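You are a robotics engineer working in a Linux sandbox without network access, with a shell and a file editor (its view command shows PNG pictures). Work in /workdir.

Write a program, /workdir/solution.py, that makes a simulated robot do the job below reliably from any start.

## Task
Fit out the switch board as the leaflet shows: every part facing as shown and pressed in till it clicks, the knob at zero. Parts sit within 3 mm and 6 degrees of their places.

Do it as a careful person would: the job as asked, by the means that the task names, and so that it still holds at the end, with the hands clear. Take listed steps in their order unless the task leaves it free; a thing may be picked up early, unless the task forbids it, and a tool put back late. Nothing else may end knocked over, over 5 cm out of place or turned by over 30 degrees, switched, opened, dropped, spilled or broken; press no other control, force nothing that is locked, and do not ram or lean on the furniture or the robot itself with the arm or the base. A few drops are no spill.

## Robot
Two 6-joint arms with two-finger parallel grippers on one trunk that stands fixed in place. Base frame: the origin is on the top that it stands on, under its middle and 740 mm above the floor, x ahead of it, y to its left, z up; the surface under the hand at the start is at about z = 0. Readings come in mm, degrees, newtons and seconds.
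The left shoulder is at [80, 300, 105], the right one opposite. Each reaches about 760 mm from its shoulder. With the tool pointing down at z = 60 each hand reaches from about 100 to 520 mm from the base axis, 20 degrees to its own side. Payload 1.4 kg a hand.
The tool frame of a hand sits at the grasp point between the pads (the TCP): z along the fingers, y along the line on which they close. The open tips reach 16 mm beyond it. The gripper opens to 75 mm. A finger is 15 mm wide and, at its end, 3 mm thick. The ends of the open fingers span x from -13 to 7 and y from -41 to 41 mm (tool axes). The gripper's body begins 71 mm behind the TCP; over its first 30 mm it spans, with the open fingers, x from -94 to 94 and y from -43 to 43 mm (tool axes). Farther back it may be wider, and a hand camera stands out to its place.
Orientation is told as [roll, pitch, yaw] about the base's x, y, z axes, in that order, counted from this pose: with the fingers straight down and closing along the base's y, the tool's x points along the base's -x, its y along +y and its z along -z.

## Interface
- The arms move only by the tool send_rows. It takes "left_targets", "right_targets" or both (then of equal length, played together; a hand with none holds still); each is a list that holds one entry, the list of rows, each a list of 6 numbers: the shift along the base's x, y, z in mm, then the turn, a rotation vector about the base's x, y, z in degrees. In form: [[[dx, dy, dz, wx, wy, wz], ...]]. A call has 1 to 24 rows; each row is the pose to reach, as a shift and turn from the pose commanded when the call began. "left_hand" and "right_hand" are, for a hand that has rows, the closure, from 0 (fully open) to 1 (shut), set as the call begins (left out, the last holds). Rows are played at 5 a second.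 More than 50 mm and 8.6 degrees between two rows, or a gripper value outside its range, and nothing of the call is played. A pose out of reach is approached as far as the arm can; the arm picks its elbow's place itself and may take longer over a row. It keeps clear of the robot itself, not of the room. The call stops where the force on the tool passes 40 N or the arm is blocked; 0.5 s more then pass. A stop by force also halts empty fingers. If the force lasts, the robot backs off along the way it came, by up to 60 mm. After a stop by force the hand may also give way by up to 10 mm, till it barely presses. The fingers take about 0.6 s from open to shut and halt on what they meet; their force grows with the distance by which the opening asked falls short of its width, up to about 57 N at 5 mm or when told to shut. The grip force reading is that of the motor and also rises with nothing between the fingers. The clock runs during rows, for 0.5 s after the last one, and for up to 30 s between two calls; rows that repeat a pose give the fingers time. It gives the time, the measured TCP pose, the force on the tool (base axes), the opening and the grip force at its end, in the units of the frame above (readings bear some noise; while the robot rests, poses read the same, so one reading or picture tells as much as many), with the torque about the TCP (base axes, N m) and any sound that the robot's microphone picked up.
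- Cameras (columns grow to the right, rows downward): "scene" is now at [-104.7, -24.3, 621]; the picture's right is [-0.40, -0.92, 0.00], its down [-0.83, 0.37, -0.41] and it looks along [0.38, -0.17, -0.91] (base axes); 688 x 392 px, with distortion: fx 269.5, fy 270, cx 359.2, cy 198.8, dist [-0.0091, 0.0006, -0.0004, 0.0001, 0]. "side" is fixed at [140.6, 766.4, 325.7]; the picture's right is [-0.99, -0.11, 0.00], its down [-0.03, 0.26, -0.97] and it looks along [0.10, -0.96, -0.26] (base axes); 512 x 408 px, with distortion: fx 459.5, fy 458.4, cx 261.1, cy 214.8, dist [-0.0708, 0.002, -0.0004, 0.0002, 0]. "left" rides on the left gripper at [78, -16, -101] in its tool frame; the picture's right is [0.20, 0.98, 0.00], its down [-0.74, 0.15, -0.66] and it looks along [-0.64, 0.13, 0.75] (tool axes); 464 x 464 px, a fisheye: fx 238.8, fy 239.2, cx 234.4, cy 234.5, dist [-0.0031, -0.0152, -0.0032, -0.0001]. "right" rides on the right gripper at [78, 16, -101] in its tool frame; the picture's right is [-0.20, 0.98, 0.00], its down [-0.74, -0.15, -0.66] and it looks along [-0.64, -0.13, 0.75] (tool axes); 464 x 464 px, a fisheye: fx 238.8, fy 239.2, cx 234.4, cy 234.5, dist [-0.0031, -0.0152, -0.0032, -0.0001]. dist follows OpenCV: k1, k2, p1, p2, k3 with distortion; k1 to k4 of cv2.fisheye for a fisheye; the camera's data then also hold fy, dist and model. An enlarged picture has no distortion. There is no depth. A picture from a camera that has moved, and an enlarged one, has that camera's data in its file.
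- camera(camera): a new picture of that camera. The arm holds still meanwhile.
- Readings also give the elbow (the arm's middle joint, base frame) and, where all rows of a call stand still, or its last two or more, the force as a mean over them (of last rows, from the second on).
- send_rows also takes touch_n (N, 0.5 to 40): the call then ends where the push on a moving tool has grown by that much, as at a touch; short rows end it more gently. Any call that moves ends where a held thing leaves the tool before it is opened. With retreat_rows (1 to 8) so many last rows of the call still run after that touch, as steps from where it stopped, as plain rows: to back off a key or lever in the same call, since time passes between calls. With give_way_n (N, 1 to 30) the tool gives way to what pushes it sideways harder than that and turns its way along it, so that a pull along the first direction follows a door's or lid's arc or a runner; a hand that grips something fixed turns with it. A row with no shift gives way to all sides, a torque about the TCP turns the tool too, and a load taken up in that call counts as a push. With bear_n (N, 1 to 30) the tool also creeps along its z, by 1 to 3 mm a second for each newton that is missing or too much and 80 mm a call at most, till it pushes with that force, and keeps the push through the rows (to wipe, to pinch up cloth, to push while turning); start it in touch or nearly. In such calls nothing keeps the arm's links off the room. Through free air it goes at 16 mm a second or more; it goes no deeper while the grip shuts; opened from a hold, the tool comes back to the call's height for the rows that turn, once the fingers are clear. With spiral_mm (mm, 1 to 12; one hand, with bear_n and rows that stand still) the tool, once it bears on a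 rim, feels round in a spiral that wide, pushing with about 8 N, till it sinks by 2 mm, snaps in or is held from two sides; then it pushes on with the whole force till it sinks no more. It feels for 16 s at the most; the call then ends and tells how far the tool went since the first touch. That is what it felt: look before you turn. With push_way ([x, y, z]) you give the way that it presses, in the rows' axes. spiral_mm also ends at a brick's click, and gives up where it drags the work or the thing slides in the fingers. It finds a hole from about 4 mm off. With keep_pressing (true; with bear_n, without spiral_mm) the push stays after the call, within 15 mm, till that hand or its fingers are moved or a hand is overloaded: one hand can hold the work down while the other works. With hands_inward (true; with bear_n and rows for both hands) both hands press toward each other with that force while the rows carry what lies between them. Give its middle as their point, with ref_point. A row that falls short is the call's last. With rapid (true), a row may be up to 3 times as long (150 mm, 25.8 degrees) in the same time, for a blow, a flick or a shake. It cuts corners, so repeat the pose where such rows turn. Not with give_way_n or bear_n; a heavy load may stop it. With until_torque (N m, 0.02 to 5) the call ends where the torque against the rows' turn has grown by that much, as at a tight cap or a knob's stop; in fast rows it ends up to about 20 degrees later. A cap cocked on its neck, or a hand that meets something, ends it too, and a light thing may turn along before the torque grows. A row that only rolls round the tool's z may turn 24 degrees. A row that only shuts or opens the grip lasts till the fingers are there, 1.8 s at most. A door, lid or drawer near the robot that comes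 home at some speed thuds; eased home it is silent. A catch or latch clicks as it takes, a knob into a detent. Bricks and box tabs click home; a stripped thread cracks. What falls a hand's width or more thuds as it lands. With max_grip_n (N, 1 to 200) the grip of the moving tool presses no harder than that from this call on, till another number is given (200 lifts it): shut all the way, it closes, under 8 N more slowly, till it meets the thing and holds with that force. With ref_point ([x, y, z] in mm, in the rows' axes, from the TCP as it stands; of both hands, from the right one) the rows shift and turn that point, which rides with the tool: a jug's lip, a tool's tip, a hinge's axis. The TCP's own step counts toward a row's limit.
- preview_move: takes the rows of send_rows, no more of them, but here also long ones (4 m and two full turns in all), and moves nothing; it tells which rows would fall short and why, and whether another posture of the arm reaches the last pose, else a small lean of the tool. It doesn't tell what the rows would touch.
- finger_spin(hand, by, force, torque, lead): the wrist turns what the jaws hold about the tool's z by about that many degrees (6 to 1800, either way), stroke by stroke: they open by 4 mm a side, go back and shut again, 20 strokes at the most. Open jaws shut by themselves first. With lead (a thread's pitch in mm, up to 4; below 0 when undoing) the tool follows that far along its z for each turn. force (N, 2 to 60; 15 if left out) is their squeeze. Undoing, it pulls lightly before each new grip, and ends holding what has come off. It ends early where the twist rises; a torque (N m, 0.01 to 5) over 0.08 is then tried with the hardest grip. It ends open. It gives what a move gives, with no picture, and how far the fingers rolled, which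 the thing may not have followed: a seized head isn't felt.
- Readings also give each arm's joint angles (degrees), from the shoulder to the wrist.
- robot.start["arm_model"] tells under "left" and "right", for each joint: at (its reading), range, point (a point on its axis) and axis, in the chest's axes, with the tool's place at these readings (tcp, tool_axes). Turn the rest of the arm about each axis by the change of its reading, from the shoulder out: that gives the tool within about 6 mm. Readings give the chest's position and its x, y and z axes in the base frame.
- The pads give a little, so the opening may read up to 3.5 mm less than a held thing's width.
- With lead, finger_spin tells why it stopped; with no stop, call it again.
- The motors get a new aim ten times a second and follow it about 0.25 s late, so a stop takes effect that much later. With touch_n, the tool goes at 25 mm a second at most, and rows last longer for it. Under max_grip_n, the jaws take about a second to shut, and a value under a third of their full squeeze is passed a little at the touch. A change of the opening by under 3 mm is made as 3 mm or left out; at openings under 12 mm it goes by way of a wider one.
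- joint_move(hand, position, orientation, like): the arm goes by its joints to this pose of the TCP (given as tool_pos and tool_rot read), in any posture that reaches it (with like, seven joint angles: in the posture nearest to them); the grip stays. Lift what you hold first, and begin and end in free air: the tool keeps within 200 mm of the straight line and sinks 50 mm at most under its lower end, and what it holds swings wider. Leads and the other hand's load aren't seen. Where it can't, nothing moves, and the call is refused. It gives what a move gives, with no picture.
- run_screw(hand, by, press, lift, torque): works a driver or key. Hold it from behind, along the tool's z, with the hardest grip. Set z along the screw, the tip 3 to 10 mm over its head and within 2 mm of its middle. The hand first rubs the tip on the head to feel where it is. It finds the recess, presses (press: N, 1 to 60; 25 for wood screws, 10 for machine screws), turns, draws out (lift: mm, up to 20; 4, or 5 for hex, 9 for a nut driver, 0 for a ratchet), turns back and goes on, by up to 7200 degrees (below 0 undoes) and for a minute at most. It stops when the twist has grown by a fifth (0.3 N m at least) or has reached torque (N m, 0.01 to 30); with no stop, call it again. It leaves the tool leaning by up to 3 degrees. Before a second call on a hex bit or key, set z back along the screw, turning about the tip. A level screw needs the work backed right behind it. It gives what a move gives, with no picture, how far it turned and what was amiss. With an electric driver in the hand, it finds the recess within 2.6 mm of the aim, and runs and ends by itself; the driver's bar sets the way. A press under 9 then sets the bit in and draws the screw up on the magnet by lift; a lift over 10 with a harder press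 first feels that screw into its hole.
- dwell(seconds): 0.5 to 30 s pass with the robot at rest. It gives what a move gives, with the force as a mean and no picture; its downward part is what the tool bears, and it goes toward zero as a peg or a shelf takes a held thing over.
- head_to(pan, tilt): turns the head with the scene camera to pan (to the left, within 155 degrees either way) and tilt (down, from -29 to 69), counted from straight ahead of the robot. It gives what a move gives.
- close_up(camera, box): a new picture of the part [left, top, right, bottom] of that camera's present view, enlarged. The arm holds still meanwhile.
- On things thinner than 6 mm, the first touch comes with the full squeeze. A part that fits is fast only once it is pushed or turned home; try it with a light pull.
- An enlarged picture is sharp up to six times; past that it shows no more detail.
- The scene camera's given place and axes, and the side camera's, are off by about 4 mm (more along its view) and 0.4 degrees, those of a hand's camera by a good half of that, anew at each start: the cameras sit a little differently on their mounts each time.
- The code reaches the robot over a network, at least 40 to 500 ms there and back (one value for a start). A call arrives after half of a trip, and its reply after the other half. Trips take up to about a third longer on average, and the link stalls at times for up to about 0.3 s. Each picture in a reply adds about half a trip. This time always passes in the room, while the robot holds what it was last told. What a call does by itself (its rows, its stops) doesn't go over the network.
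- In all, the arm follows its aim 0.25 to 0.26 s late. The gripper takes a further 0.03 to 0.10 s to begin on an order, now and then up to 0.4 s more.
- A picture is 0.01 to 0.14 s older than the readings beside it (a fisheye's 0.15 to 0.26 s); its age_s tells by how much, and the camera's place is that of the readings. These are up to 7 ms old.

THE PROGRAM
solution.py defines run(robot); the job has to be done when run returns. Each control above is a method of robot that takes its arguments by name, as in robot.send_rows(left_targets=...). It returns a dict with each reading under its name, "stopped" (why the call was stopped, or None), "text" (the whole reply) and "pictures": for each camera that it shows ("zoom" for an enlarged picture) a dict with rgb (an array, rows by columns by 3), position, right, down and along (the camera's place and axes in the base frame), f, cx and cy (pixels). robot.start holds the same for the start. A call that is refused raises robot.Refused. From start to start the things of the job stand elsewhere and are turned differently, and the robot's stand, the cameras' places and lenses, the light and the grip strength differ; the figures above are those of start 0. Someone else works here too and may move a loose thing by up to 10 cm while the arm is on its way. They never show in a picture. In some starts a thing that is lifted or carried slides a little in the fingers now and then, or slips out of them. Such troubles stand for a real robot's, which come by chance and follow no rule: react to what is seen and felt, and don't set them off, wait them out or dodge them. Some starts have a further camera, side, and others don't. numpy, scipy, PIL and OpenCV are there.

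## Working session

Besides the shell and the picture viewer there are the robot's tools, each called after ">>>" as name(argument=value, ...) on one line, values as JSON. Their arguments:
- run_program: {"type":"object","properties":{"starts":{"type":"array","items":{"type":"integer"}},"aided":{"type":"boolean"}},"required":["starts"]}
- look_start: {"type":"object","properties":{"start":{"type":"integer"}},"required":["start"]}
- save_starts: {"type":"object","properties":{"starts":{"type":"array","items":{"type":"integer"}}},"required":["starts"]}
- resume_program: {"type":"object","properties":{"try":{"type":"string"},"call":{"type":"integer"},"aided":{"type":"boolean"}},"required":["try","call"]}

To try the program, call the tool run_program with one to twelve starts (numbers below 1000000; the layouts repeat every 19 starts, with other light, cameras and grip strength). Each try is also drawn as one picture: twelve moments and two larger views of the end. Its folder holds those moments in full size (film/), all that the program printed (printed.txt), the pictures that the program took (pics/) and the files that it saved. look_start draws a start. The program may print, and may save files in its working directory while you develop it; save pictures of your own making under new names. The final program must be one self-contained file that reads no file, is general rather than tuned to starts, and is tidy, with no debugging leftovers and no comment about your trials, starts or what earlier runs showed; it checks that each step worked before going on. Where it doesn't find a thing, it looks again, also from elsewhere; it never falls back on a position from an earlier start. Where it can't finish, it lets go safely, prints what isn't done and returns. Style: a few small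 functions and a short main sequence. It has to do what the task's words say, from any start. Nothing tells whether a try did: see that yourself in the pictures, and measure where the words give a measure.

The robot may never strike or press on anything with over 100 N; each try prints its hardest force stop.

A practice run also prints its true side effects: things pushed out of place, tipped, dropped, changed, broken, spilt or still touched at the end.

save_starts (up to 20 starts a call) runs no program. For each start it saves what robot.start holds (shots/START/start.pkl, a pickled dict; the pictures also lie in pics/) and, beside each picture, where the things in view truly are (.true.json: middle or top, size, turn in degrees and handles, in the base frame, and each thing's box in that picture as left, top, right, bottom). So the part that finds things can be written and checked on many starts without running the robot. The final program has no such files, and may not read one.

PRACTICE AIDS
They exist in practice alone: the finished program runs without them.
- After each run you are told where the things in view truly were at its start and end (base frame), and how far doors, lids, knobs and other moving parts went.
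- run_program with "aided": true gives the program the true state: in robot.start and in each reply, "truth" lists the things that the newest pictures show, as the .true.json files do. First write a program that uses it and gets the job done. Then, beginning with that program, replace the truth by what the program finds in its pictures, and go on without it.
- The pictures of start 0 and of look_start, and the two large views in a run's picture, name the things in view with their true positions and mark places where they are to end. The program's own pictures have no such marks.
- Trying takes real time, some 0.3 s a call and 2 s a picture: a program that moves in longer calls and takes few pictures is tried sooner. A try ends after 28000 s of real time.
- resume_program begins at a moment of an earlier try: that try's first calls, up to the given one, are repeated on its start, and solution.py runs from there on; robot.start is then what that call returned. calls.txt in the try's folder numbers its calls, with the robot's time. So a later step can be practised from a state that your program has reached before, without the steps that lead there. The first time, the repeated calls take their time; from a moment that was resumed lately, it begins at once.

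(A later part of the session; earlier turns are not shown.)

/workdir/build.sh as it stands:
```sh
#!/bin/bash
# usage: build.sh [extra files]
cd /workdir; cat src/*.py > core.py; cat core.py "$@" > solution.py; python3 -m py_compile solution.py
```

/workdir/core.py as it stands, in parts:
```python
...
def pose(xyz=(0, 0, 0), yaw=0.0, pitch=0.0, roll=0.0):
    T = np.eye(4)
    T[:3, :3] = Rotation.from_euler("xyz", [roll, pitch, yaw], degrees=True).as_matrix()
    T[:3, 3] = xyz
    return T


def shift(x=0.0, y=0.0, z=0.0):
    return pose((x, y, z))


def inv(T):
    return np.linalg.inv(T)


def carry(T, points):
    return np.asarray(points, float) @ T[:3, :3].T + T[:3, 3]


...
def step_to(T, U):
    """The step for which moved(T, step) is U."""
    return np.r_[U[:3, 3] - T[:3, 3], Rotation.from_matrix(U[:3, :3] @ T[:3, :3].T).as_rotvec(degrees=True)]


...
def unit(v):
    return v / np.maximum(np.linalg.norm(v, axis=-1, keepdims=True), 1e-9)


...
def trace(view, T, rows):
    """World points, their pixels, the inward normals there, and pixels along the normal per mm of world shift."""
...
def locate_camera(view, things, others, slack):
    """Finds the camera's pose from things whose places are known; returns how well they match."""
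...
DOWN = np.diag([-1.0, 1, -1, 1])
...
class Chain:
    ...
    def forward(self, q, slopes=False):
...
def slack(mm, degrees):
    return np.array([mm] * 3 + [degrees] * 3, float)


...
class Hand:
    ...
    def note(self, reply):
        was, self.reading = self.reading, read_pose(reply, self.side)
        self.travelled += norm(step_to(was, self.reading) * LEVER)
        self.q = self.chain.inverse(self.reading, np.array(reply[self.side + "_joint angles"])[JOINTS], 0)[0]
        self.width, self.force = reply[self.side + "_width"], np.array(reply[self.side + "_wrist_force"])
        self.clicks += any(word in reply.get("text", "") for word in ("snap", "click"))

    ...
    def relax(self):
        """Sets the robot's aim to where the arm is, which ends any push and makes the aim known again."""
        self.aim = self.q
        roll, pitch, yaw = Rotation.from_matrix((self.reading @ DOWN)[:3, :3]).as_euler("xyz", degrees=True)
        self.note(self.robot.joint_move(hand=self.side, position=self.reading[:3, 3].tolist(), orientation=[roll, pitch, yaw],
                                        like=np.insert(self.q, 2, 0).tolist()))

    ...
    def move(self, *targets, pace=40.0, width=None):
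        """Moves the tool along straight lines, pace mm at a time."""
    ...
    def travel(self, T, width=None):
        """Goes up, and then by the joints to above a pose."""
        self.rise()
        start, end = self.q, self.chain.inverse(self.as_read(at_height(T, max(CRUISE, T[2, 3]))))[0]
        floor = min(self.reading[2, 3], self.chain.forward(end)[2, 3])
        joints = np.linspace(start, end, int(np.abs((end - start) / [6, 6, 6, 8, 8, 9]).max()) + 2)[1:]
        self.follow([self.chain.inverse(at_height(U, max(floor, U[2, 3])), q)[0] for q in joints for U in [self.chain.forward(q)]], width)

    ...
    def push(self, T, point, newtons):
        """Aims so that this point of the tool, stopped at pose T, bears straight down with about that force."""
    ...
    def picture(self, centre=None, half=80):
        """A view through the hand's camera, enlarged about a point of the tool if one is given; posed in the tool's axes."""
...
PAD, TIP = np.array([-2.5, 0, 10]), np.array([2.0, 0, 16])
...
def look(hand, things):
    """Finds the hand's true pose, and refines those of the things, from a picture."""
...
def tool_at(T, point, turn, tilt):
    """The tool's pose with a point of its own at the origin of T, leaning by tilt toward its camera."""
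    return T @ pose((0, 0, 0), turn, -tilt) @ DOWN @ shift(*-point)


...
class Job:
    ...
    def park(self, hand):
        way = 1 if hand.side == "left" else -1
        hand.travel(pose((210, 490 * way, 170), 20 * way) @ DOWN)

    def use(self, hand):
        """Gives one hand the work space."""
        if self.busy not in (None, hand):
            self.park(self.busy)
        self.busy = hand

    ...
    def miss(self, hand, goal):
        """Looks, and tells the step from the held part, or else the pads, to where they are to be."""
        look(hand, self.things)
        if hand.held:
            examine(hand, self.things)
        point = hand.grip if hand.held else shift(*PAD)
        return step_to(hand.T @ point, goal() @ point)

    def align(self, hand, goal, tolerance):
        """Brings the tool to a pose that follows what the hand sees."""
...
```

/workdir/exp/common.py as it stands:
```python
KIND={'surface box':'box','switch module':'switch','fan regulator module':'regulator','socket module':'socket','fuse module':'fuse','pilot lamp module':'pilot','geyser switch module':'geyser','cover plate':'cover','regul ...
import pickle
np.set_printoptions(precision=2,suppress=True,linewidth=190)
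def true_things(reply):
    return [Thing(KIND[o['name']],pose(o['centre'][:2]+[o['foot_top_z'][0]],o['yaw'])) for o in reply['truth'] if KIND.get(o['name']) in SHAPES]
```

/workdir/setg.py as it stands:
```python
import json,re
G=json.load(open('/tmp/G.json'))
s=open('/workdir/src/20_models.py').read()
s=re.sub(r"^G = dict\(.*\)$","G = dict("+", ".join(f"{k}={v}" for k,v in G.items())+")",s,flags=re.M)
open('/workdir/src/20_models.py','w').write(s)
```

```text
                                                                                                                                                                                                                                                                                                                                                                                                                                                                                                                                                                                                                                                                                                                                                                                                                                                                                                                                                                                                                                                                                                                                                                                                                                                                                                                                                                                                                                                                                                                                                                                                                                                                                                                                                                                                                                                                                                                                                                                                            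                                                                                                                                                                                                                                                                                                                                                                                                                                                                                                                                                                                      .

start 4: the program ran to its end; ended at 843 s after 681 calls; force stops 0; side effects: none; picture: runs/015_start4/film.png
truly, at the start (base frame, mm): surface box middle [290.0, 30.0, 19.0], turned -90.0 degrees; switch module middle [390.0, 383.0, 23.0], turned -90.0 degrees; switch module middle [390.0, 339.0, 23.0], turned -90.0 degrees; switch module middle [390.0, 295.0, 23.0], turned -90.0 degrees; switch module middle [390.0, 251.0, 23.0], turned -90.0 degrees; switch module middle [390.0, 207.0, 23.0], turned -90.0 degrees; fan regulator module middle [310.0, 251.0, 26.0], turned -90.0 degrees; socket module middle [310.0, 375.0, 21.0], turned -90.0 degrees; fuse module middle [230.0, 341.0, 21.0], turned -90.0 degrees; pilot lamp module middle [230.0, 385.0, 22.0], turned -90.0 degrees; geyser switch module middle [310.0, 313.0, 23.0], turned -90.0 degrees; cover plate middle [302.0, -239.0, 28.0], turned -97.0 degrees; regulator knob middle [419.0, -254.0, 13.0], turned -97.0 degrees; fuse carrier middle [230.0, 295.0, 21.0], turned -90.0 degrees; night lamp middle [230.0, 225.0, 32.0], turned -90.0 degrees; module tray middle [310.0, 295.0, 11.0], turned -90.0 degrees
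truly, at the end (base frame, mm): surface box middle [288.0, 28.0, 19.0], turned -90.0 degrees; switch module middle [254.0, -28.0, 33.0], turned -90.0 degrees; switch module middle [322.0, 17.0, 33.0], turned -90.0 degrees; switch module middle [322.0, 39.0, 33.0], turned -90.0 degrees; switch module middle [322.0, 62.0, 33.0], turned -90.0 degrees; switch module middle [322.0, 84.0, 33.0], turned -90.0 degrees; fan regulator module middle [322.0, -17.0, 36.0], turned -90.0 degrees; socket module middle [254.0, 6.0, 31.0], turned -90.0 degrees; fuse module middle [254.0, 84.0, 31.0], turned -89.0 degrees; pilot lamp module middle [254.0, 62.0, 32.0], turned -89.0 degrees; geyser switch module middle [254.0, 39.0, 33.0], turned -90.0 degrees; cover plate middle [289.0, 24.0, 50.0], turned -90.0 degrees; regulator knob middle [322.0, -17.0, 56.0], turned -90.0 degrees; fuse carrier middle [255.0, 84.0, 57.0], turned -89.0 degrees; night lamp middle [254.0, 6.0, 59.0], turned -90.0 degrees; module tray middle [310.0, 295.0, 11.0], turned -90.0 degrees
                                                                                                                                                                                                                                                                                                                                                                                                                                                                                                                                                                                                                                                                                                                                                                                                                                                                                                                                                                                                                                                                                                                                                                                                                                                                                                                                                                                    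                                                                                                                                                                                                                                                                                                                                                                                                                                                                                                                                                                                                                                                                                                                                                                                                                                                                                                                                                                                                                                                                                                                                                                                                              .

start 5: the program ran to its end; ended at 1008 s after 650 calls; force stops 0; side effects: none; picture: runs/015_start5/film.png
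truly, at the start (base frame, mm): surface box middle [311.0, -135.0, 19.0], turned -91.0 degrees; switch module middle [390.0, 233.0, 23.0], turned -90.0 degrees; switch module middle [390.0, 189.0, 23.0], turned -90.0 degrees; switch module middle [390.0, 145.0, 23.0], turned -90.0 degrees; switch module middle [390.0, 101.0, 23.0], turned -90.0 degrees; switch module middle [390.0, 57.0, 23.0], turned -90.0 degrees; fan regulator module middle [310.0, 101.0, 26.0], turned -90.0 degrees; socket module middle [310.0, 225.0, 21.0], turned -90.0 degrees; fuse module middle [230.0, 191.0, 21.0], turned -90.0 degrees; pilot lamp module middle [230.0, 235.0, 22.0], turned -90.0 degrees; geyser switch module middle [310.0, 163.0, 23.0], turned -90.0 degrees; cover plate middle [278.0, -397.0, 28.0], turned -100.0 degrees; regulator knob middle [395.0, -418.0, 13.0], turned -100.0 degrees; fuse carrier middle [230.0, 145.0, 21.0], turned -90.0 degrees; night lamp middle [230.0, 75.0, 32.0], turned -90.0 degrees; cover plate tray middle [298.0, -401.0, 12.0], turned -100.0 degrees
truly, at the end (base frame, mm): surface box middle [311.0, -128.0, 19.0], turned -90.0 degrees; switch module middle [277.0, -184.0, 33.0], turned -90.0 degrees; switch module middle [345.0, -139.0, 33.0], turned -90.0 degrees; switch module middle [345.0, -117.0, 33.0], turned -90.0 degrees; switch module middle [346.0, -94.0, 33.0], turned -90.0 degrees; switch module middle [346.0, -72.0, 33.0], turned -90.0 degrees; fan regulator module middle [345.0, -173.0, 36.0], turned -91.0 degrees; socket module middle [277.0, -150.0, 31.0], turned -90.0 degrees; fuse module middle [278.0, -72.0, 31.0], turned -90.0 degrees; pilot lamp module middle [278.0, -94.0, 32.0], turned -90.0 degrees; geyser switch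 module middle [277.0, -117.0, 33.0], turned -90.0 degrees; cover plate middle [311.0, -128.0, 42.0], turned -90.0 degrees; regulator knob middle [345.0, -173.0, 56.0], turned -90.0 degrees; fuse carrier middle [278.0, -72.0, 48.0], turned -90.0 degrees; night lamp middle [277.0, -150.0, 58.0], turned -91.0 degrees; cover plate tray middle [298.0, -401.0, 12.0], turned -100.0 degrees
                                                                                                                                                                                                                                                                                                                                                                                                                                                                                                                                                                                                                                                                                                                                                                                                                                                                                                                                                                                                                                                                                                                                                                                                                                                                                                                                                                                                                                                                                                                                                                                                                                                                                                                                                                                                                                                                                                                                                                                                                                                                                             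                                                                                                                                                                                                                                                                                                                                                                                                                                                                                                     .

start 6: the program ran to its end; ended at 987 s after 649 calls; force stops 0; side effects: none; picture: runs/015_start6/film.png
truly, at the start (base frame, mm): surface box middle [374.0, -118.0, 19.0], turned -89.0 degrees; switch module middle [445.0, 235.0, 23.0], turned -90.0 degrees; switch module middle [445.0, 191.0, 23.0], turned -90.0 degrees; switch module middle [445.0, 147.0, 23.0], turned -90.0 degrees; switch module middle [445.0, 103.0, 23.0], turned -90.0 degrees; switch module middle [445.0, 59.0, 23.0], turned -90.0 degrees; fan regulator module middle [365.0, 103.0, 26.0], turned -90.0 degrees; socket module middle [365.0, 227.0, 21.0], turned -90.0 degrees; fuse module middle [285.0, 193.0, 21.0], turned -90.0 degrees; pilot lamp module middle [285.0, 237.0, 22.0], turned -90.0 degrees; geyser switch module middle [365.0, 165.0, 23.0], turned -90.0 degrees; cover plate middle [325.0, -388.0, 28.0], turned -85.0 degrees; regulator knob middle [443.0, -378.0, 13.0], turned -85.0 degrees; fuse carrier middle [285.0, 147.0, 21.0], turned -90.0 degrees; night lamp middle [285.0, 77.0, 32.0], turned -90.0 degrees; cover plate tray middle [345.0, -386.0, 12.0], turned -85.0 degrees
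truly, at the end (base frame, mm): surface box middle [374.0, -117.0, 19.0], turned -88.0 degrees; switch module middle [342.0, -174.0, 33.0], turned -88.0 degrees; switch module middle [409.0, -127.0, 33.0], turned -88.0 degrees; switch module middle [408.0, -104.0, 33.0], turned -88.0 degrees; switch module middle [407.0, -82.0, 33.0], turned -88.0 degrees; switch module middle [406.0, -59.0, 33.0], turned -88.0 degrees; fan regulator module middle [410.0, -161.0, 36.0], turned -89.0 degrees; socket module middle [341.0, -140.0, 31.0], turned -88.0 degrees; fuse module middle [338.0, -62.0, 31.0], turned -88.0 degrees; pilot lamp module middle [339.0, -84.0, 32.0], turned -88.0 degrees; geyser switch module middle [340.0, -107.0, 33.0], turned -88.0 degrees; cover plate middle [374.0, -117.0, 42.0], turned -88.0 degrees; regulator knob middle [410.0, -161.0, 56.0], turned -88.0 degrees; fuse carrier middle [338.0, -62.0, 48.0], turned -88.0 degrees; night lamp middle [341.0, -140.0, 58.0], turned -88.0 degrees; cover plate tray middle [345.0, -386.0, 12.0], turned -85.0 degrees
                                                                                                                                                                                                                                                                                                                                                                                                                                                                                                                                                                                                                                                                                                                                                                                                                                                                                                                                                                                                                                                                                                                                                                                                                                                                                                                                                      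                                                                                                                                                                                                                                                                                                                                                                                                                                                                                                                                                                                                                                                                                                                                                                                                                                                                                                                                                                                                                                                                                                                                                                                                                                            .

start 8: the program ran to its end; ended at 949 s after 641 calls; force stops 0; side effects: none; picture: runs/015_start8/film.png
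truly, at the start (base frame, mm): surface box middle [396.0, 26.0, 19.0], turned -93.0 degrees; switch module middle [440.0, 383.0, 23.0], turned -90.0 degrees; switch module middle [440.0, 339.0, 23.0], turned -90.0 degrees; switch module middle [440.0, 295.0, 23.0], turned -90.0 degrees; switch module middle [440.0, 251.0, 23.0], turned -90.0 degrees; switch module middle [440.0, 207.0, 23.0], turned -90.0 degrees; fan regulator module middle [360.0, 251.0, 26.0], turned -90.0 degrees; socket module middle [360.0, 375.0, 21.0], turned -90.0 degrees; fuse module middle [280.0, 341.0, 21.0], turned -90.0 degrees; pilot lamp module middle [280.0, 385.0, 22.0], turned -90.0 degrees; geyser switch module middle [360.0, 313.0, 23.0], turned -90.0 degrees; cover plate middle [335.0, -249.0, 28.0], turned -106.0 degrees; regulator knob middle [449.0, -281.0, 13.0], turned -106.0 degrees; fuse carrier middle [280.0, 295.0, 21.0], turned -90.0 degrees; night lamp middle [280.0, 225.0, 32.0], turned -90.0 degrees; module tray middle [360.0, 295.0, 11.0], turned -90.0 degrees
truly, at the end (base frame, mm): surface box middle [393.0, 25.0, 19.0], turned -94.0 degrees; switch module middle [355.0, -29.0, 33.0], turned -94.0 degrees; switch module middle [426.0, 12.0, 33.0], turned -94.0 degrees; switch module middle [427.0, 34.0, 33.0], turned -94.0 degrees; switch module middle [429.0, 56.0, 33.0], turned -94.0 degrees; switch module middle [431.0, 79.0, 33.0], turned -94.0 degrees; fan regulator module middle [424.0, -22.0, 36.0], turned -95.0 degrees; socket module middle [357.0, 5.0, 31.0], turned -94.0 degrees; fuse module middle [363.0, 84.0, 31.0], turned -94.0 degrees; pilot lamp module middle [361.0, 61.0, 32.0], turned -94.0 degrees; geyser switch module middle [360.0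, 39.0, 33.0], turned -94.0 degrees; cover plate middle [390.0, 24.0, 51.0], turned -94.0 degrees; regulator knob middle [424.0, -22.0, 56.0], turned -93.0 degrees; fuse carrier middle [363.0, 84.0, 54.0], turned -93.0 degrees; night lamp middle [357.0, 5.0, 59.0], turned -94.0 degrees; module tray middle [360.0, 295.0, 11.0], turned -90.0 degrees
                                                                                                                                                                                                                                                                                                                                                                                                                                                                                                                                                                                                                                                                                                                                                                                                                                                                                                                                                                                                                                                                                                                                                                                                                                                                                                                                                                                                                                                                                                                                                                                                                                                                                                                                                                                                                                                                                                                                                                                                                                                                                                                                  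                                                                                                                                                                                                                                                                                                                                                                                                                                                                .

start 9: the program ran to its end; ended at 971 s after 648 calls; force stops 0; side effects: none; picture: runs/015_start9/film.png
truly, at the start (base frame, mm): surface box middle [340.0, 30.0, 19.0], turned -90.0 degrees; switch module middle [440.0, 383.0, 23.0], turned -90.0 degrees; switch module middle [440.0, 339.0, 23.0], turned -90.0 degrees; switch module middle [440.0, 295.0, 23.0], turned -90.0 degrees; switch module middle [440.0, 251.0, 23.0], turned -90.0 degrees; switch module middle [440.0, 207.0, 23.0], turned -90.0 degrees; fan regulator module middle [360.0, 251.0, 26.0], turned -90.0 degrees; socket module middle [360.0, 375.0, 21.0], turned -90.0 degrees; fuse module middle [280.0, 341.0, 21.0], turned -90.0 degrees; pilot lamp module middle [280.0, 385.0, 22.0], turned -90.0 degrees; geyser switch module middle [360.0, 313.0, 23.0], turned -90.0 degrees; cover plate middle [337.0, -252.0, 28.0], turned -99.0 degrees; regulator knob middle [454.0, -272.0, 13.0], turned -99.0 degrees; fuse carrier middle [280.0, 295.0, 21.0], turned -90.0 degrees; night lamp middle [280.0, 225.0, 32.0], turned -90.0 degrees; module tray middle [360.0, 295.0, 11.0], turned -90.0 degrees
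truly, at the end (base frame, mm): surface box middle [339.0, 31.0, 19.0], turned -90.0 degrees; switch module middle [305.0, -25.0, 33.0], turned -90.0 degrees; switch module middle [373.0, 20.0, 33.0], turned -90.0 degrees; switch module middle [373.0, 42.0, 33.0], turned -90.0 degrees; switch module middle [373.0, 65.0, 33.0], turned -90.0 degrees; switch module middle [373.0, 87.0, 33.0], turned -90.0 degrees; fan regulator module middle [373.0, -14.0, 36.0], turned -90.0 degrees; socket module middle [305.0, 9.0, 31.0], turned -89.0 degrees; fuse module middle [305.0, 87.0, 31.0], turned -90.0 degrees; pilot lamp module middle [305.0, 65.0, 32.0], turned -90.0 degrees; geyser switch module middle [305.0, 42.0, 33.0], turned -90.0 degrees; cover plate middle [337.0, 30.0, 51.0], turned -91.0 degrees; regulator knob middle [373.0, -14.0, 56.0], turned -90.0 degrees; fuse carrier middle [305.0, 87.0, 56.0], turned -89.0 degrees; night lamp middle [304.0, 8.0, 59.0], turned -89.0 degrees; module tray middle [360.0, 294.0, 11.0], turned -90.0 degrees
                                                                                                                                                                                                                                                                                                                                                                                                                                                                                                                                                                                                                                                                                                                                                                                                                                                                                                                                                                                                                                                                                                                                                                                                                                                                                                                                                                                    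                                                                                                                                                                                                                                                                                                                                                                                                                                                                                                                                                                                                                                                                                                                                                                                                                                                                                                                                                                                                                                                                                                                                                                                                              .

start 10: the program ran to its end; ended at 1226 s after 932 calls; force stops 1, the hardest at 40 N; side effects: none; picture: runs/015_start10/film.png
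truly, at the start (base frame, mm): surface box middle [319.0, -191.0, 19.0], turned -92.0 degrees; switch module middle [390.0, 183.0, 23.0], turned -90.0 degrees; switch module middle [390.0, 139.0, 23.0], turned -90.0 degrees; switch module middle [390.0, 95.0, 23.0], turned -90.0 degrees; switch module middle [390.0, 51.0, 23.0], turned -90.0 degrees; switch module middle [390.0, 7.0, 23.0], turned -90.0 degrees; fan regulator module middle [310.0, 51.0, 26.0], turned -90.0 degrees; socket module middle [310.0, 175.0, 21.0], turned -90.0 degrees; fuse module middle [230.0, 141.0, 21.0], turned -90.0 degrees; pilot lamp module middle [230.0, 185.0, 22.0], turned -90.0 degrees; geyser switch module middle [310.0, 113.0, 23.0], turned -90.0 degrees; cover plate middle [288.0, -486.0, 28.0], turned -84.0 degrees; regulator knob middle [406.0, -472.0, 13.0], turned -84.0 degrees; fuse carrier middle [230.0, 95.0, 21.0], turned -90.0 degrees; night lamp middle [230.0, 25.0, 32.0], turned -90.0 degrees; switch board leaflet middle [581.0, -178.0, 133.0], turned -88.0 degrees
truly, at the end (base frame, mm): surface box middle [316.0, -178.0, 19.0], turned -94.0 degrees; switch module middle [279.0, -232.0, 33.0], turned -94.0 degrees; switch module middle [349.0, -192.0, 33.0], turned -94.0 degrees; switch module middle [351.0, -169.0, 33.0], turned -94.0 degrees; switch module middle [352.0, -147.0, 33.0], turned -94.0 degrees; switch module middle [354.0, -124.0, 33.0], turned -94.0 degrees; fan regulator module middle [347.0, -225.0, 36.0], turned -94.0 degrees; socket module middle [281.0, -198.0, 31.0], turned -94.0 degrees; fuse module middle [286.0, -120.0, 31.0], turned -94.0 degrees; pilot lamp module middle [284.0, -142.0, 32.0], turned -94.0 degrees; geyser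 switch module middle [283.0, -165.0, 33.0], turned -94.0 degrees; cover plate middle [316.0, -178.0, 44.0], turned -94.0 degrees; regulator knob middle [347.0, -225.0, 56.0], turned -93.0 degrees; fuse carrier middle [302.0, -141.0, 62.0], turned -78.0 degrees; night lamp middle [281.0, -198.0, 58.0], turned -94.0 degrees; cover plate tray middle [308.0, -483.0, 12.0], turned -84.0 degrees
                                                                                                                                                                                                                                                                                                                                                                                                                                                                                                                                                                                                                                                                                                                                                                                                                                                                                                                                                                                                                                                                                                                                                                                                                                                                                                                                                                                                                                                                                                                                                                                                                                                                                                                                                                                                                                                                                                                                                                                                                                                                                      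                                                                                                                                                                                                                                                                                                                                                                                                                                                                                                            .

start 12: the program ran to its end; ended at 1138 s after 730 calls; force stops 0; side effects: none; picture: runs/015_start12/film.png
truly, at the start (base frame, mm): surface box middle [369.0, -48.0, 19.0], turned -103.0 degrees; switch module middle [449.0, 334.0, 23.0], turned -91.0 degrees; switch module middle [448.0, 290.0, 23.0], turned -91.0 degrees; switch module middle [448.0, 246.0, 23.0], turned -91.0 degrees; switch module middle [447.0, 202.0, 23.0], turned -91.0 degrees; switch module middle [447.0, 158.0, 23.0], turned -91.0 degrees; fan regulator module middle [367.0, 203.0, 26.0], turned -91.0 degrees; socket module middle [369.0, 327.0, 21.0], turned -91.0 degrees; fuse module middle [288.0, 294.0, 21.0], turned -91.0 degrees; pilot lamp module middle [289.0, 338.0, 22.0], turned -91.0 degrees; geyser switch module middle [368.0, 265.0, 23.0], turned -91.0 degrees; cover plate middle [320.0, -321.0, 28.0], turned -96.0 degrees; regulator knob middle [438.0, -333.0, 13.0], turned -96.0 degrees; fuse carrier middle [288.0, 248.0, 21.0], turned -91.0 degrees; night lamp middle [287.0, 178.0, 32.0], turned -91.0 degrees; module tray middle [368.0, 247.0, 11.0], turned -91.0 degrees
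truly, at the end (base frame, mm): surface box middle [369.0, -48.0, 19.0], turned -103.0 degrees; switch module middle [323.0, -95.0, 33.0], turned -103.0 degrees; switch module middle [399.0, -66.0, 33.0], turned -103.0 degrees; switch module middle [404.0, -45.0, 33.0], turned -103.0 degrees; switch module middle [409.0, -23.0, 33.0], turned -103.0 degrees; switch module middle [415.0, -1.0, 33.0], turned -103.0 degrees; fan regulator module middle [391.0, -99.0, 36.0], turned -104.0 degrees; socket module middle [330.0, -62.0, 31.0], turned -103.0 degrees; fuse module middle [348.0, 15.0, 31.0], turned -103.0 degrees; pilot lamp module middle [343.0, -7.0, 32.0], turned -103.0 degrees; geyser switch module middle [338.0, -29.0, 33.0], turned -103.0 degrees; cover plate middle [367.0, -52.0, 52.0], turned -103.0 degrees; regulator knob middle [391.0, -99.0, 56.0], turned -103.0 degrees; fuse carrier middle [348.0, 14.0, 57.0], turned -102.0 degrees; night lamp middle [330.0, -62.0, 59.0], turned -104.0 degrees; cover plate tray middle [340.0, -323.0, 12.0], turned -96.0 degrees
                                                                                                                                                                                                                                                                                                                                                                                                                                                                                                                                                                                                                                                                                                                                                                                                                                                                                                                                                                                                                                                                                                                                                                                                                                                                                                                                                     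                                                                                                                                                                                                                                                                                                                                                                                                                                                                                                                                                                                                                                                                                                                                                                                                                                                                                                                                                                                                                                                                                                                                                                                                                                             .

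start 13: the program ran to its end; ended at 1161 s after 710 calls; force stops 0; side effects: none; picture: runs/015_start13/film.png
truly, at the start (base frame, mm): surface box middle [340.0, -120.0, 19.0], turned -90.0 degrees; switch module middle [440.0, 233.0, 23.0], turned -90.0 degrees; switch module middle [440.0, 189.0, 23.0], turned -90.0 degrees; switch module middle [440.0, 145.0, 23.0], turned -90.0 degrees; switch module middle [440.0, 101.0, 23.0], turned -90.0 degrees; switch module middle [440.0, 57.0, 23.0], turned -90.0 degrees; fan regulator module middle [360.0, 101.0, 26.0], turned -90.0 degrees; socket module middle [360.0, 225.0, 21.0], turned -90.0 degrees; fuse module middle [280.0, 191.0, 21.0], turned -90.0 degrees; pilot lamp module middle [280.0, 235.0, 22.0], turned -90.0 degrees; geyser switch module middle [360.0, 163.0, 23.0], turned -90.0 degrees; cover plate middle [347.0, -391.0, 28.0], turned -80.0 degrees; regulator knob middle [464.0, -371.0, 13.0], turned -80.0 degrees; fuse carrier middle [280.0, 145.0, 21.0], turned -90.0 degrees; night lamp middle [280.0, 75.0, 32.0], turned -90.0 degrees; cover plate tray middle [367.0, -388.0, 12.0], turned -80.0 degrees
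truly, at the end (base frame, mm): surface box middle [335.0, -107.0, 19.0], turned -89.0 degrees; switch module middle [302.0, -165.0, 33.0], turned -89.0 degrees; switch module middle [369.0, -118.0, 33.0], turned -89.0 degrees; switch module middle [368.0, -95.0, 33.0], turned -89.0 degrees; switch module middle [368.0, -73.0, 33.0], turned -89.0 degrees; switch module middle [367.0, -50.0, 33.0], turned -89.0 degrees; fan regulator module middle [370.0, -152.0, 36.0], turned -89.0 degrees; socket module middle [301.0, -131.0, 31.0], turned -88.0 degrees; fuse module middle [299.0, -52.0, 31.0], turned -89.0 degrees; pilot lamp module middle [300.0, -75.0, 32.0], turned -89.0 degrees; geyser switch module middle [300.0, -97.0, 33.0], turned -89.0 degrees; cover plate middle [335.0, -107.0, 42.0], turned -89.0 degrees; regulator knob middle [370.0, -152.0, 56.0], turned -89.0 degrees; fuse carrier middle [299.0, -52.0, 48.0], turned -89.0 degrees; night lamp middle [301.0, -131.0, 58.0], turned -89.0 degrees; cover plate tray middle [367.0, -388.0, 12.0], turned -80.0 degrees
                                                                                                                                                                                                                                                                                                                                                                                                                                                                                                                                                                                                                                                                                                                                                                                                                                                                                                                                                                                                                                                                                                                                                                                                                                                                                                                                                        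                                                                                                                                                                                                                                                                                                                                                                                                                                                                                                                                                                                                                                                                                                                                                                                                                                                                                                                                                                                                                                                                                                                                                                                                                                          .

start 15: the program ran to its end; ended at 1158 s after 649 calls; force stops 0; side effects: none; picture: runs/015_start15/film.png
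truly, at the start (base frame, mm): surface box middle [349.0, 24.0, 19.0], turned -93.0 degrees; switch module middle [440.0, 383.0, 23.0], turned -90.0 degrees; switch module middle [440.0, 339.0, 23.0], turned -90.0 degrees; switch module middle [440.0, 295.0, 23.0], turned -90.0 degrees; switch module middle [440.0, 251.0, 23.0], turned -90.0 degrees; switch module middle [440.0, 207.0, 23.0], turned -90.0 degrees; fan regulator module middle [360.0, 251.0, 26.0], turned -90.0 degrees; socket module middle [360.0, 375.0, 21.0], turned -90.0 degrees; fuse module middle [280.0, 341.0, 21.0], turned -90.0 degrees; pilot lamp module middle [280.0, 385.0, 22.0], turned -90.0 degrees; geyser switch module middle [360.0, 313.0, 23.0], turned -90.0 degrees; cover plate middle [325.0, -275.0, 28.0], turned -122.0 degrees; regulator knob middle [425.0, -337.0, 13.0], turned -122.0 degrees; fuse carrier middle [280.0, 295.0, 21.0], turned -90.0 degrees; night lamp middle [280.0, 225.0, 32.0], turned -90.0 degrees; module tray middle [360.0, 295.0, 11.0], turned -90.0 degrees
truly, at the end (base frame, mm): surface box middle [348.0, 25.0, 19.0], turned -93.0 degrees; switch module middle [311.0, -30.0, 33.0], turned -93.0 degrees; switch module middle [381.0, 12.0, 33.0], turned -93.0 degrees; switch module middle [382.0, 34.0, 33.0], turned -93.0 degrees; switch module middle [383.0, 57.0, 33.0], turned -93.0 degrees; switch module middle [384.0, 79.0, 33.0], turned -93.0 degrees; fan regulator module middle [379.0, -22.0, 36.0], turned -93.0 degrees; socket module middle [313.0, 4.0, 31.0], turned -92.0 degrees; fuse module middle [316.0, 82.0, 31.0], turned -93.0 degrees; pilot lamp module middle [315.0, 60.0, 32.0], turned -93.0 degrees; geyser switch module middle [314.0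, 37.0, 33.0], turned -93.0 degrees; cover plate middle [348.0, 24.0, 44.0], turned -94.0 degrees; regulator knob middle [379.0, -22.0, 56.0], turned -92.0 degrees; fuse carrier middle [316.0, 82.0, 54.0], turned -92.0 degrees; night lamp middle [313.0, 4.0, 58.0], turned -92.0 degrees; cover plate tray middle [341.0, -285.0, 12.0], turned -122.0 degrees
                                                                                                                                                                                                                                                                                                                                                                                                                                                                                                                                                                                                                                                                                                                                                                                                                                                                                                                                                                                                                                                                                                                                                                                                                                                                                                                                                                                                                                                                                                                                                                                                                                                                                                                                                                                                                                                                                                                                                                                                                                                                                                                           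                                                                                                                                                                                                                                                                                                                                                                                                                                                                       .
```

```bash
cd /workdir && cat > summ.sh <<'EOF'
#!/bin/bash
for d in runs/$1_start*; do echo "== $d: $(grep -E 'MISHAP|>>|clicked 0|lost at|truth' $d/printed.txt | grep -v 'heard: snap' | cut -c1-${2:-110} | sed 's/^ *//' | uniq -c | sed 's/^ *//; s/^1 //' | head -${3:-12} | tr '\n' '|')"; done
EOF
chmod +x summ.sh; ./summ.sh 015 90 9
```

```text
== runs/015_start1: >> 279.6 stopped in row 6 (left hand): the arm was blocked (hand on something outside);|clicked 0|truth [-26.07  44.95   0.13  -0.02   0.01   7.23]|MISHAP moved|
== runs/015_start10: truth [ 64.43 -25.5   -0.07  -0.14   0.06  -1.27]|MISHAP moved|MISHAP the cover doesn't go in|>> 982.6 left hand out of reach, approached as far as the arm can: row 2 (row 2: the ar|>> 993.6 stopped in row 3 (left hand): the force on the tool passed its limit at 40 N (|MISHAP the carrier doesn't go in|truth [ 0.82 -0.12 -0.02 -0.    0.01  0.51]|
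== runs/015_start12: MISHAP the cover doesn't go in|>> 994.4 stopped in row 6 (left hand): the arm was blocked; the commanded pose is now t|clicked 0|>> 1125.5 stopped in row 5 (left hand): the arm was blocked; the commanded pose is now |clicked 0|
== runs/015_start13: truth [ 56.76 -33.01  -0.05  -0.    -0.03  -9.08]|MISHAP moved|
== runs/015_start15: MISHAP the cover doesn't go in|clicked 0|
== runs/015_start2: truth [-25.14 -25.89   0.08   0.01   0.01   0.08]|MISHAP moved|>> 184.5 left hand out of reach, approached as far as the arm can: row 1 (row 1: the ar|>> 187.2 left hand out of reach, approached as far as the arm can: row 6 (row 6: the ar|MISHAP the fingers missed the switch|>> 210.3 left hand out of reach, approached as far as the arm can: row 14 (row 14: the |MISHAP the fingers missed the switch|>> 227.0 left hand out of reach, approached as far as the arm can: row 17 (row 17: the |2 MISHAP the fingers missed the switch|
== runs/015_start3: >> 302.6 stopped in row 4 (left hand): the arm was blocked (hand on something outside);|clicked 0|
== runs/015_start4: MISHAP the cover doesn't go in|2 clicked 0|
== runs/015_start5: 
== runs/015_start6: truth [ 14.88 -78.6   -0.02   0.03   0.03   0.62]|MISHAP moved|
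== runs/015_start8: MISHAP the cover doesn't go in|clicked 0|>> 933.6 stopped in row 5 (left hand): the arm was blocked (hand on something outside);|clicked 0|
== runs/015_start9: MISHAP the cover doesn't go in|2 clicked 0|
```

```bash
cd /workdir && grep -v '^    #' runs/015_start2/printed.txt | sed -n '/^switch 0.5/,$p' | head -16 | cut -c1-420; echo; grep -B9 -A4 'blocked' runs/015_start1/printed.txt | grep -v '^    #' | cut -c1-330; for s in 4 9 15; do echo; sed -n '/^cover/,/^carrier/p' runs/015_start$s/printed.txt | grep -E 'mouth|  in|exam' | head -9| cut -c1-130; done
```

```text
switch 0.5 1
  hand left 20.00000000000001 180.0
   match 0.76 206
   >> 184.5 left hand out of reach, approached as far as the arm can: row 1 (row 1: the arm would meet the robot's body; short by 5.0 mm and 1.0 degrees)
   align [  1.03  -0.77 -30.44   1.25   1.06   0.73]
   match 0.69 204
   >> 187.2 left hand out of reach, approached as far as the arm can: row 6 (row 6: the arm would meet the robot's body; short by 4.0 mm and 0.0 degrees)
   down [ -2.07   1.13 -56.31   2.72   2.71   1.55]
   width 0.0
MISHAP the fingers missed the switch
switch 0.5 1
  hand left 20.00000000000001 180.0
   match 0.71 212
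   align [ -1.78   1.68 -58.27   3.48   2.56   1.97]
   align [  0.01   1.78 -54.19   2.98   2.46   1.72]
   align [ -0.19   0.82 -50.19   2.14   1.99   1.55]

   lies [-0.71  0.29  2.44 -0.6   0.3  -0.62] 0.79
   align [ 0.34 -0.11 -0.33  0.15 -0.18  0.09]
   push 10 [ 1.95 -3.86  3.06 -0.89 -0.59  0.01] [-0.6  0.3 11.6]
   push 15 [ 2.75 -4.47  3.99 -1.19 -0.69  0.04] [ 0.6 -0.9 16. ]
   push 20 [ 2.87 -5.17  4.65 -1.39 -0.69  0.14] [-1.1  0.6 19.3]
   push 25 [ 4.29 -6.49  7.22 -1.99 -0.8   0.17] [ 0.  -2.2 24.3]
   push 30 [ 4.74 -7.03 12.08 -2.78 -1.2   0.26] [-2.4  0.  26.4]
   >> 279.6 stopped in row 6 (left hand): the arm was blocked (hand on something outside); the commanded pose is now the measured one
   push 35 [ 0.77 -1.85 -0.1  -0.93  0.41  0.17] [ 1.8 -1.2  3.7]
   lies [-0.43  0.61  2.58 -0.35  0.07  0.47] 0.8
  clicked 0

    #189 examine 0.66 [ 0.13  0.3  -0.62  0.06 -0.03 -0.15] cam [-0.24 -0.59 -0.67] sq [ 0.3   0.06 -0.15]
    #191 examine 0.65 [-1.24  0.11 -0.07  0.54  0.11 -0.13] cam [ 0.48 -0.33 -0.09] sq [ 0.41  0.6  -0.29]
    #193 examine 0.69 [ 0.13 -0.21  0.66 -0.58  0.02  0.16] cam [ 0.24  0.05 -0.52] sq [ 0.21  0.02 -0.13]
    #195 examine 0.7 [ 0.   -0.03 -0.04 -0.06  0.03 -0.  ] cam [0.26 0.23 0.07] sq [ 0.18 -0.04 -0.14]
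    #197 examine 0.71 [-0.01  0.06  0.06  0.11 -0.02  0.01] cam [ 0.08  0.16 -0.01] sq [ 0.24  0.07 -0.13]
   mouth [ 0.22  0.12 -1.23  0.16  0.07 -0.19]
    #199 examine 0.66 [ 0.11  0.01  0.48  0.26 -0.26 -0.29] cam [0.   0.02 0.07] sq [ 0.25  0.33 -0.42]
   in [ 0.14  0.09  0.13 -0.39  0.64 -0.64] [1.8 1.2 5.3]
    #201 examine 0.66 [-0.08  0.09 -0.38 -0.25  0.28  0.27] cam [0.31 0.11 0.01] sq [ 0.34  0.08 -0.14]

    #197 examine 0.6 [ 0.04  0.37 -0.16 -0.19  0.04 -0.18] cam [-0.53  0.13  0.17] sq [ 0.37 -0.19 -0.18]
    #199 examine 0.68 [-0.12 -0.07  0.2   0.13 -0.07  0.15] cam [0.05 0.04 0.01] sq [ 0.3  -0.07 -0.04]
    #201 examine 0.69 [-1.12  0.06  0.51 -0.04  0.18 -0.02] cam [ 0.01 -0.04 -0.1 ] sq [ 0.36 -0.11 -0.05]
    #203 examine 0.66 [ 0.02 -0.08  0.05 -0.09  0.05  0.05] cam [ 0.05  0.08 -0.05] sq [ 0.28 -0.2  -0.  ]
    #205 examine 0.68 [-0.02 -0.01 -0.11  0.09 -0.03  0.03] cam [-0.03  0.01 -0.04] sq [ 0.27 -0.11  0.03]
   mouth [ 0.09  0.21 -0.38  0.25 -0.05  0.04]
    #207 examine 0.64 [ 1.23  0.09 -0.46 -0.07 -0.1   0.05] cam [-0.01  0.    0.02] sq [ 0.36 -0.18  0.09]
   in [ 0.77  2.15 -0.39 -0.08 -0.12  0.16] [5.4 4.9 6.9]
    #209 examine 0.66 [ 0.   -0.12  0.05  0.07  0.07  0.08] cam [ 0.02  0.   -0.04] sq [ 0.25 -0.11  0.17]

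    #193 examine 0.69 [ 0.09  0.28 -0.16  0.35  0.11 -0.05] cam [-1.09  1.04 -0.76] sq [ 0.28  0.35 -0.05]
    #195 examine 0.69 [-1.05  0.04  0.34 -0.07  0.2   0.01] cam [ 0.06  0.04 -0.02] sq [ 0.32  0.28 -0.04]
    #197 examine 0.68 [ 0.04 -0.03  0.18  0.04 -0.09  0.08] cam [-0.05  0.02 -0.09] sq [0.29 0.31 0.05]
    #199 examine 0.71 [0.04 0.02 0.09 0.03 0.07 0.02] cam [-0.02 -0.01 -0.08] sq [0.31 0.34 0.07]
    #201 examine 0.71 [-0.02 -0.08 -0.11 -0.08  0.01 -0.  ] cam [-0.04 -0.03 -0.07] sq [0.23 0.26 0.07]
   mouth [ 0.17  0.17 -0.77  0.31 -0.14  0.12]
    #203 examine 0.68 [ 0.94  0.13 -0.38 -0.04 -0.39  0.01] cam [-0.01  0.01  0.  ] sq [0.36 0.22 0.08]
   in [ 0.94  1.45  0.12 -0.39 -0.02  0.1 ] [1.5 0.4 4.8]
    #205 examine 0.72 [-0.04 -0.09  0.09  0.04  0.05  0.06] cam [-0.05  0.03 -0.11] sq [0.28 0.26 0.14]
```

```bash
cd /workdir && cat > exp/e6.py <<'EOF'
def run(robot):
    job=Job(robot)
    for hand in job.hands: job.park(hand)
    job.survey(); h=job.hands[0]; job.use(h)
    r=robot.preview_move(left_targets=[[step_to(h.reading,T).tolist() for T in (pose((250,300,150))@DOWN,pose((120,200,40),-45)@DOWN,pose((300,200,40),-45)@DOWN)]]); print({k:v for k,v in r.items() if k in('stopped','text')}, list(r))
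    for tilt,turn,mode in [(14,0,'ff'),(14,0,'bear'),(24,30,'ff'),(4,30,'ff')]:
        T=lambda: tool_at(job.box.T@shift(60,0,38),TIP,turn,tilt)
        h.travel(T(),0); look(h,job.things); job.align(h,lambda: shift(z=8)@T(),3); h.move(shift(z=-2)@T(),pace=4)
        print('--',tilt,turn,mode,h.q)
        for n in (10,20,25,30,33,36,40):
            if mode=='bear' and n>25:
                d=unit(step_to(h.reading,h.chain.forward(h.aim))[:3])
                r=robot.send_rows(left_targets=[[[0]*6]*8],bear_n=30,push_way=[0,0,-1]); h.note(r); print('bear',r['stopped'],step_to(h.T,T()),h.force); 
                print(job.miss(h,T)); h.relax(); break
            a=h.aim; ok=h.push(T(),TIP,n); print(n,ok,step_to(h.T,T())[:3],h.force,h.aim-h.q,step_to(h.reading,h.chain.forward(h.aim)).round(0))
            if not ok: break
            v=h.picture(); v.T=h.T@v.T; locate_camera(v,[job.box],[job.box],slack(6,2)); print('      true',carry(v.T@inv(h.lens.T),TIP)-carry(T(),TIP))
        h.move(shift(z=35)@T(),pace=12)
    print(' '*3300+'.')
EOF
./build.sh exp/common.py exp/aid.py exp/e6.py
```

```text
(no output)
```

>>> run_program(starts=[1], aided=true)

```text
start 1: the program ran to its end; ended at 105 s after 80 calls; force stops 1, the hardest at 88 N; side effects: none; picture: runs/016_start1/film.png
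truly, at the start (base frame, mm): surface box middle [340.0, -20.0, 19.0], turned -90.0 degrees; switch module middle [440.0, 333.0, 23.0], turned -90.0 degrees; switch module middle [440.0, 289.0, 23.0], turned -90.0 degrees; switch module middle [440.0, 245.0, 23.0], turned -90.0 degrees; switch module middle [440.0, 201.0, 23.0], turned -90.0 degrees; switch module middle [440.0, 157.0, 23.0], turned -90.0 degrees; fan regulator module middle [360.0, 201.0, 26.0], turned -90.0 degrees; socket module middle [360.0, 325.0, 21.0], turned -90.0 degrees; fuse module middle [280.0, 291.0, 21.0], turned -90.0 degrees; pilot lamp module middle [280.0, 335.0, 22.0], turned -90.0 degrees; geyser switch module middle [360.0, 263.0, 23.0], turned -90.0 degrees; cover plate middle [363.0, -264.0, 28.0], turned -90.0 degrees; regulator knob middle [481.0, -265.0, 13.0], turned -90.0 degrees; fuse carrier middle [280.0, 245.0, 21.0], turned -90.0 degrees; night lamp middle [280.0, 175.0, 32.0], turned -90.0 degrees; cover plate tray middle [383.0, -264.0, 12.0], turned -90.0 degrees
truly, at the end (base frame, mm): surface box middle [359.0, -45.0, 19.0], turned -90.0 degrees; switch module middle [440.0, 333.0, 23.0], turned -90.0 degrees; switch module middle [440.0, 289.0, 23.0], turned -90.0 degrees; switch module middle [440.0, 245.0, 23.0], turned -90.0 degrees; switch module middle [440.0, 201.0, 23.0], turned -90.0 degrees; switch module middle [440.0, 157.0, 23.0], turned -90.0 degrees; fan regulator module middle [360.0, 201.0, 26.0], turned -90.0 degrees; socket module middle [360.0, 325.0, 21.0], turned -90.0 degrees; fuse module middle [280.0, 291.0, 21.0], turned -90.0 degrees; pilot lamp module middle [280.0, 335.0, 22.0], turned -90.0 degrees; geyser switch module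 middle [360.0, 263.0, 23.0], turned -90.0 degrees; cover plate middle [364.0, -272.0, 28.0], turned -90.0 degrees; regulator knob middle [482.0, -273.0, 13.0], turned -90.0 degrees; fuse carrier middle [280.0, 245.0, 21.0], turned -90.0 degrees; night lamp middle [280.0, 175.0, 32.0], turned -90.0 degrees; cover plate tray middle [384.0, -272.0, 12.0], turned -90.0 degrees
                                                                                                                                                                                                                                                                                                                                                                                                                                                                                                                                                                                                                                                                                                                                                                                                                                                                                                                                                                                                                                                                                                                                                                                                                                                                                                                                                                                                                                                                                                                                                                                                                                                                                                                                                                                                                                                                                                                                                                                                                                                                                                       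                                                                                                                                                                                                                                                                                                                                                                                                                                                                                           .
```

```bash
cd /workdir && grep -v align runs/016_start1/printed.txt | tail -n +2 | cut -c1-700 | sed 's/  */ /g'
```

```text
{'stopped': None, 'text': "left hand would fall short: row 2, 3 (row 2: the arm would meet the robot's body; short by 70.0 mm and 16.0 degrees; another posture of the arm reaches the last pose)"} ['stopped', 'text', 'left hand would fall short', 'truth', 'pictures']
-- 14 0 ff [ 54.78 41.82 60.98 62.34 81.62 -31.39]
10 True [ 2.81 -3. 2.69] [-3. 2.8 9.2] [ 0.02 4.04 2.24 3.27 0.45 -0.09] [-16. 24. -41. 8. 5. -0.]
 true [-1. 1.17 1.2 ]
20 True [ 3.93 -3.62 4.72] [ 0.4 -1.2 18.6] [-0.02 6.93 4.01 5.97 1. 0.17] [-29. 46. -66. 14. 9. 0.]
 true [-1. 1.16 1.13]
25 True [ 5.16 -4.74 6.91] [-1.7 0.3 21.9] [-0.1 8.28 4.8 7.2 1.11 0.24] [-35. 56. -76. 17. 11. 0.]
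 true [-1.02 1.15 1.11]
30 True [ 5.44 -6.02 12.23] [-0.1 -1.7 25.6] [-0.04 9.24 5.56 8.67 1.32 0.28] [-43. 67. -82. 20. 12. 0.]
 true [-1.02 1.15 1.1 ]
33 True [ 6.05 -5.93 12.91] [ 0.3 -3.2 28.7] [-0.09 10.06 6.16 9.44 1.49 0.38] [-47. 75. -87. 22. 14. 0.]
 true [-1.02 1.16 1.09]
36 False [ 0.92 -1.64 0.05] [ 0.6 -0.6 1. ] [ 0.04 0.19 -0.11 0.18 -0.06 -0. ] [-1. 0. -1. 0. 0. -0.]
-- 14 0 bear [ 54.71 41.82 60.79 62.48 81.69 -31.46]
10 True [ 2.33 -3.35 2.92] [-0.4 1.2 9.7] [0.08 4.28 1.8 3.76 0.43 0.21] [-16. 24. -41. 8. 5. 0.]
 true [-0.22 1.67 1.21]
20 True [ 3.28 -4.26 4.72] [-0.2 -1.2 19.4] [0.07 7.12 3.73 6.28 0.9 0.41] [-30. 46. -66. 15. 9. 0.]
 true [-0.22 1.67 1.15]
25 True [ 4.63 -5.27 7.18] [-1.9 1.8 21.7] [-0.02 8.29 4.75 7.33 1. 0.4 ] [-36. 56. -76. 17. 11. 0.]
 true [-0.23 1.66 1.12]
bear None [ 4.88 -5.48 12.78 -1.82 -1.44 0. ] [ 2.6 -3.6 29.1]
[ 0.46 -1.82 -0.47 -0.23 0.1 -0.19]
-- 24 30 ff [54.27 29.64 82.59 40.36 87.19 -2.33]
10 True [ 2.34 -4.22 -0.01] [-0.9 1.1 10.9] [ 0.09 4.62 2.7 7.67 1.03 -0.09] [-28. 43. -52. 13. 8. 0.]
 true [-0.31 1.93 1.92]
20 True [ 4.77 -6.18 3.86] [ 0.3 -2. 18.9] [ 0.05 7.15 5.04 14.42 2.16 -0.22] [-53. 84. -73. 23. 14. 0.]
 true [-0.28 1.92 1.84]
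25 True [ 5.46 -7.05 7.67] [ 2.3 -3.9 22.1] [ 0.04 8.07 6.34 17.81 2.46 -0.23] [-66. 104. -77. 28. 17. 0.]
 true [-0.29 1.91 1.82]
30 False [-0.06 -3.51 -3.46] [-0.8 0.4 0.8] [0.13 0.08 0.15 0.37 0.04 0.01] [-2. 1. -2. 1. 0. -0.]
-- 4 30 ff [55.15 53.32 40.8 79.02 89.34 -3.02]
10 True [-6.14 9.05 3.32] [-8.4 11.2 7.6] [ 0.04 5.32 -0.62 0.4 -0.3 -0.73] [ -4. 4. -40. 4. 3. -1.]
 true [ 7.31 -11.7 0.38]
20 True [-23.84 33.47 2.96] [-4.1 4.6 19.6] [-0.03 9.67 -0.8 7.19 -0.46 -0.9 ] [-24. 35. -77. 13. 9. -1.]
 true [ 6.3 -34.25 1.41]
25 True [-23.6 33.58 5.75] [-1.5 1. 23.6] [-0.03 11.02 -0.24 8.02 -0.34 -0.82] [-29. 42. -89. 15. 11. -1.]
 true [ 6.37 -32.3 1.39]
30 False [-25.28 32.93 1.91] [-0.3 -1. 1.8] [ 0.04 0.31 -1.09 0.18 -0.02 0.05] [ 1. -2. 2. -1. -0. 0.]
 
```

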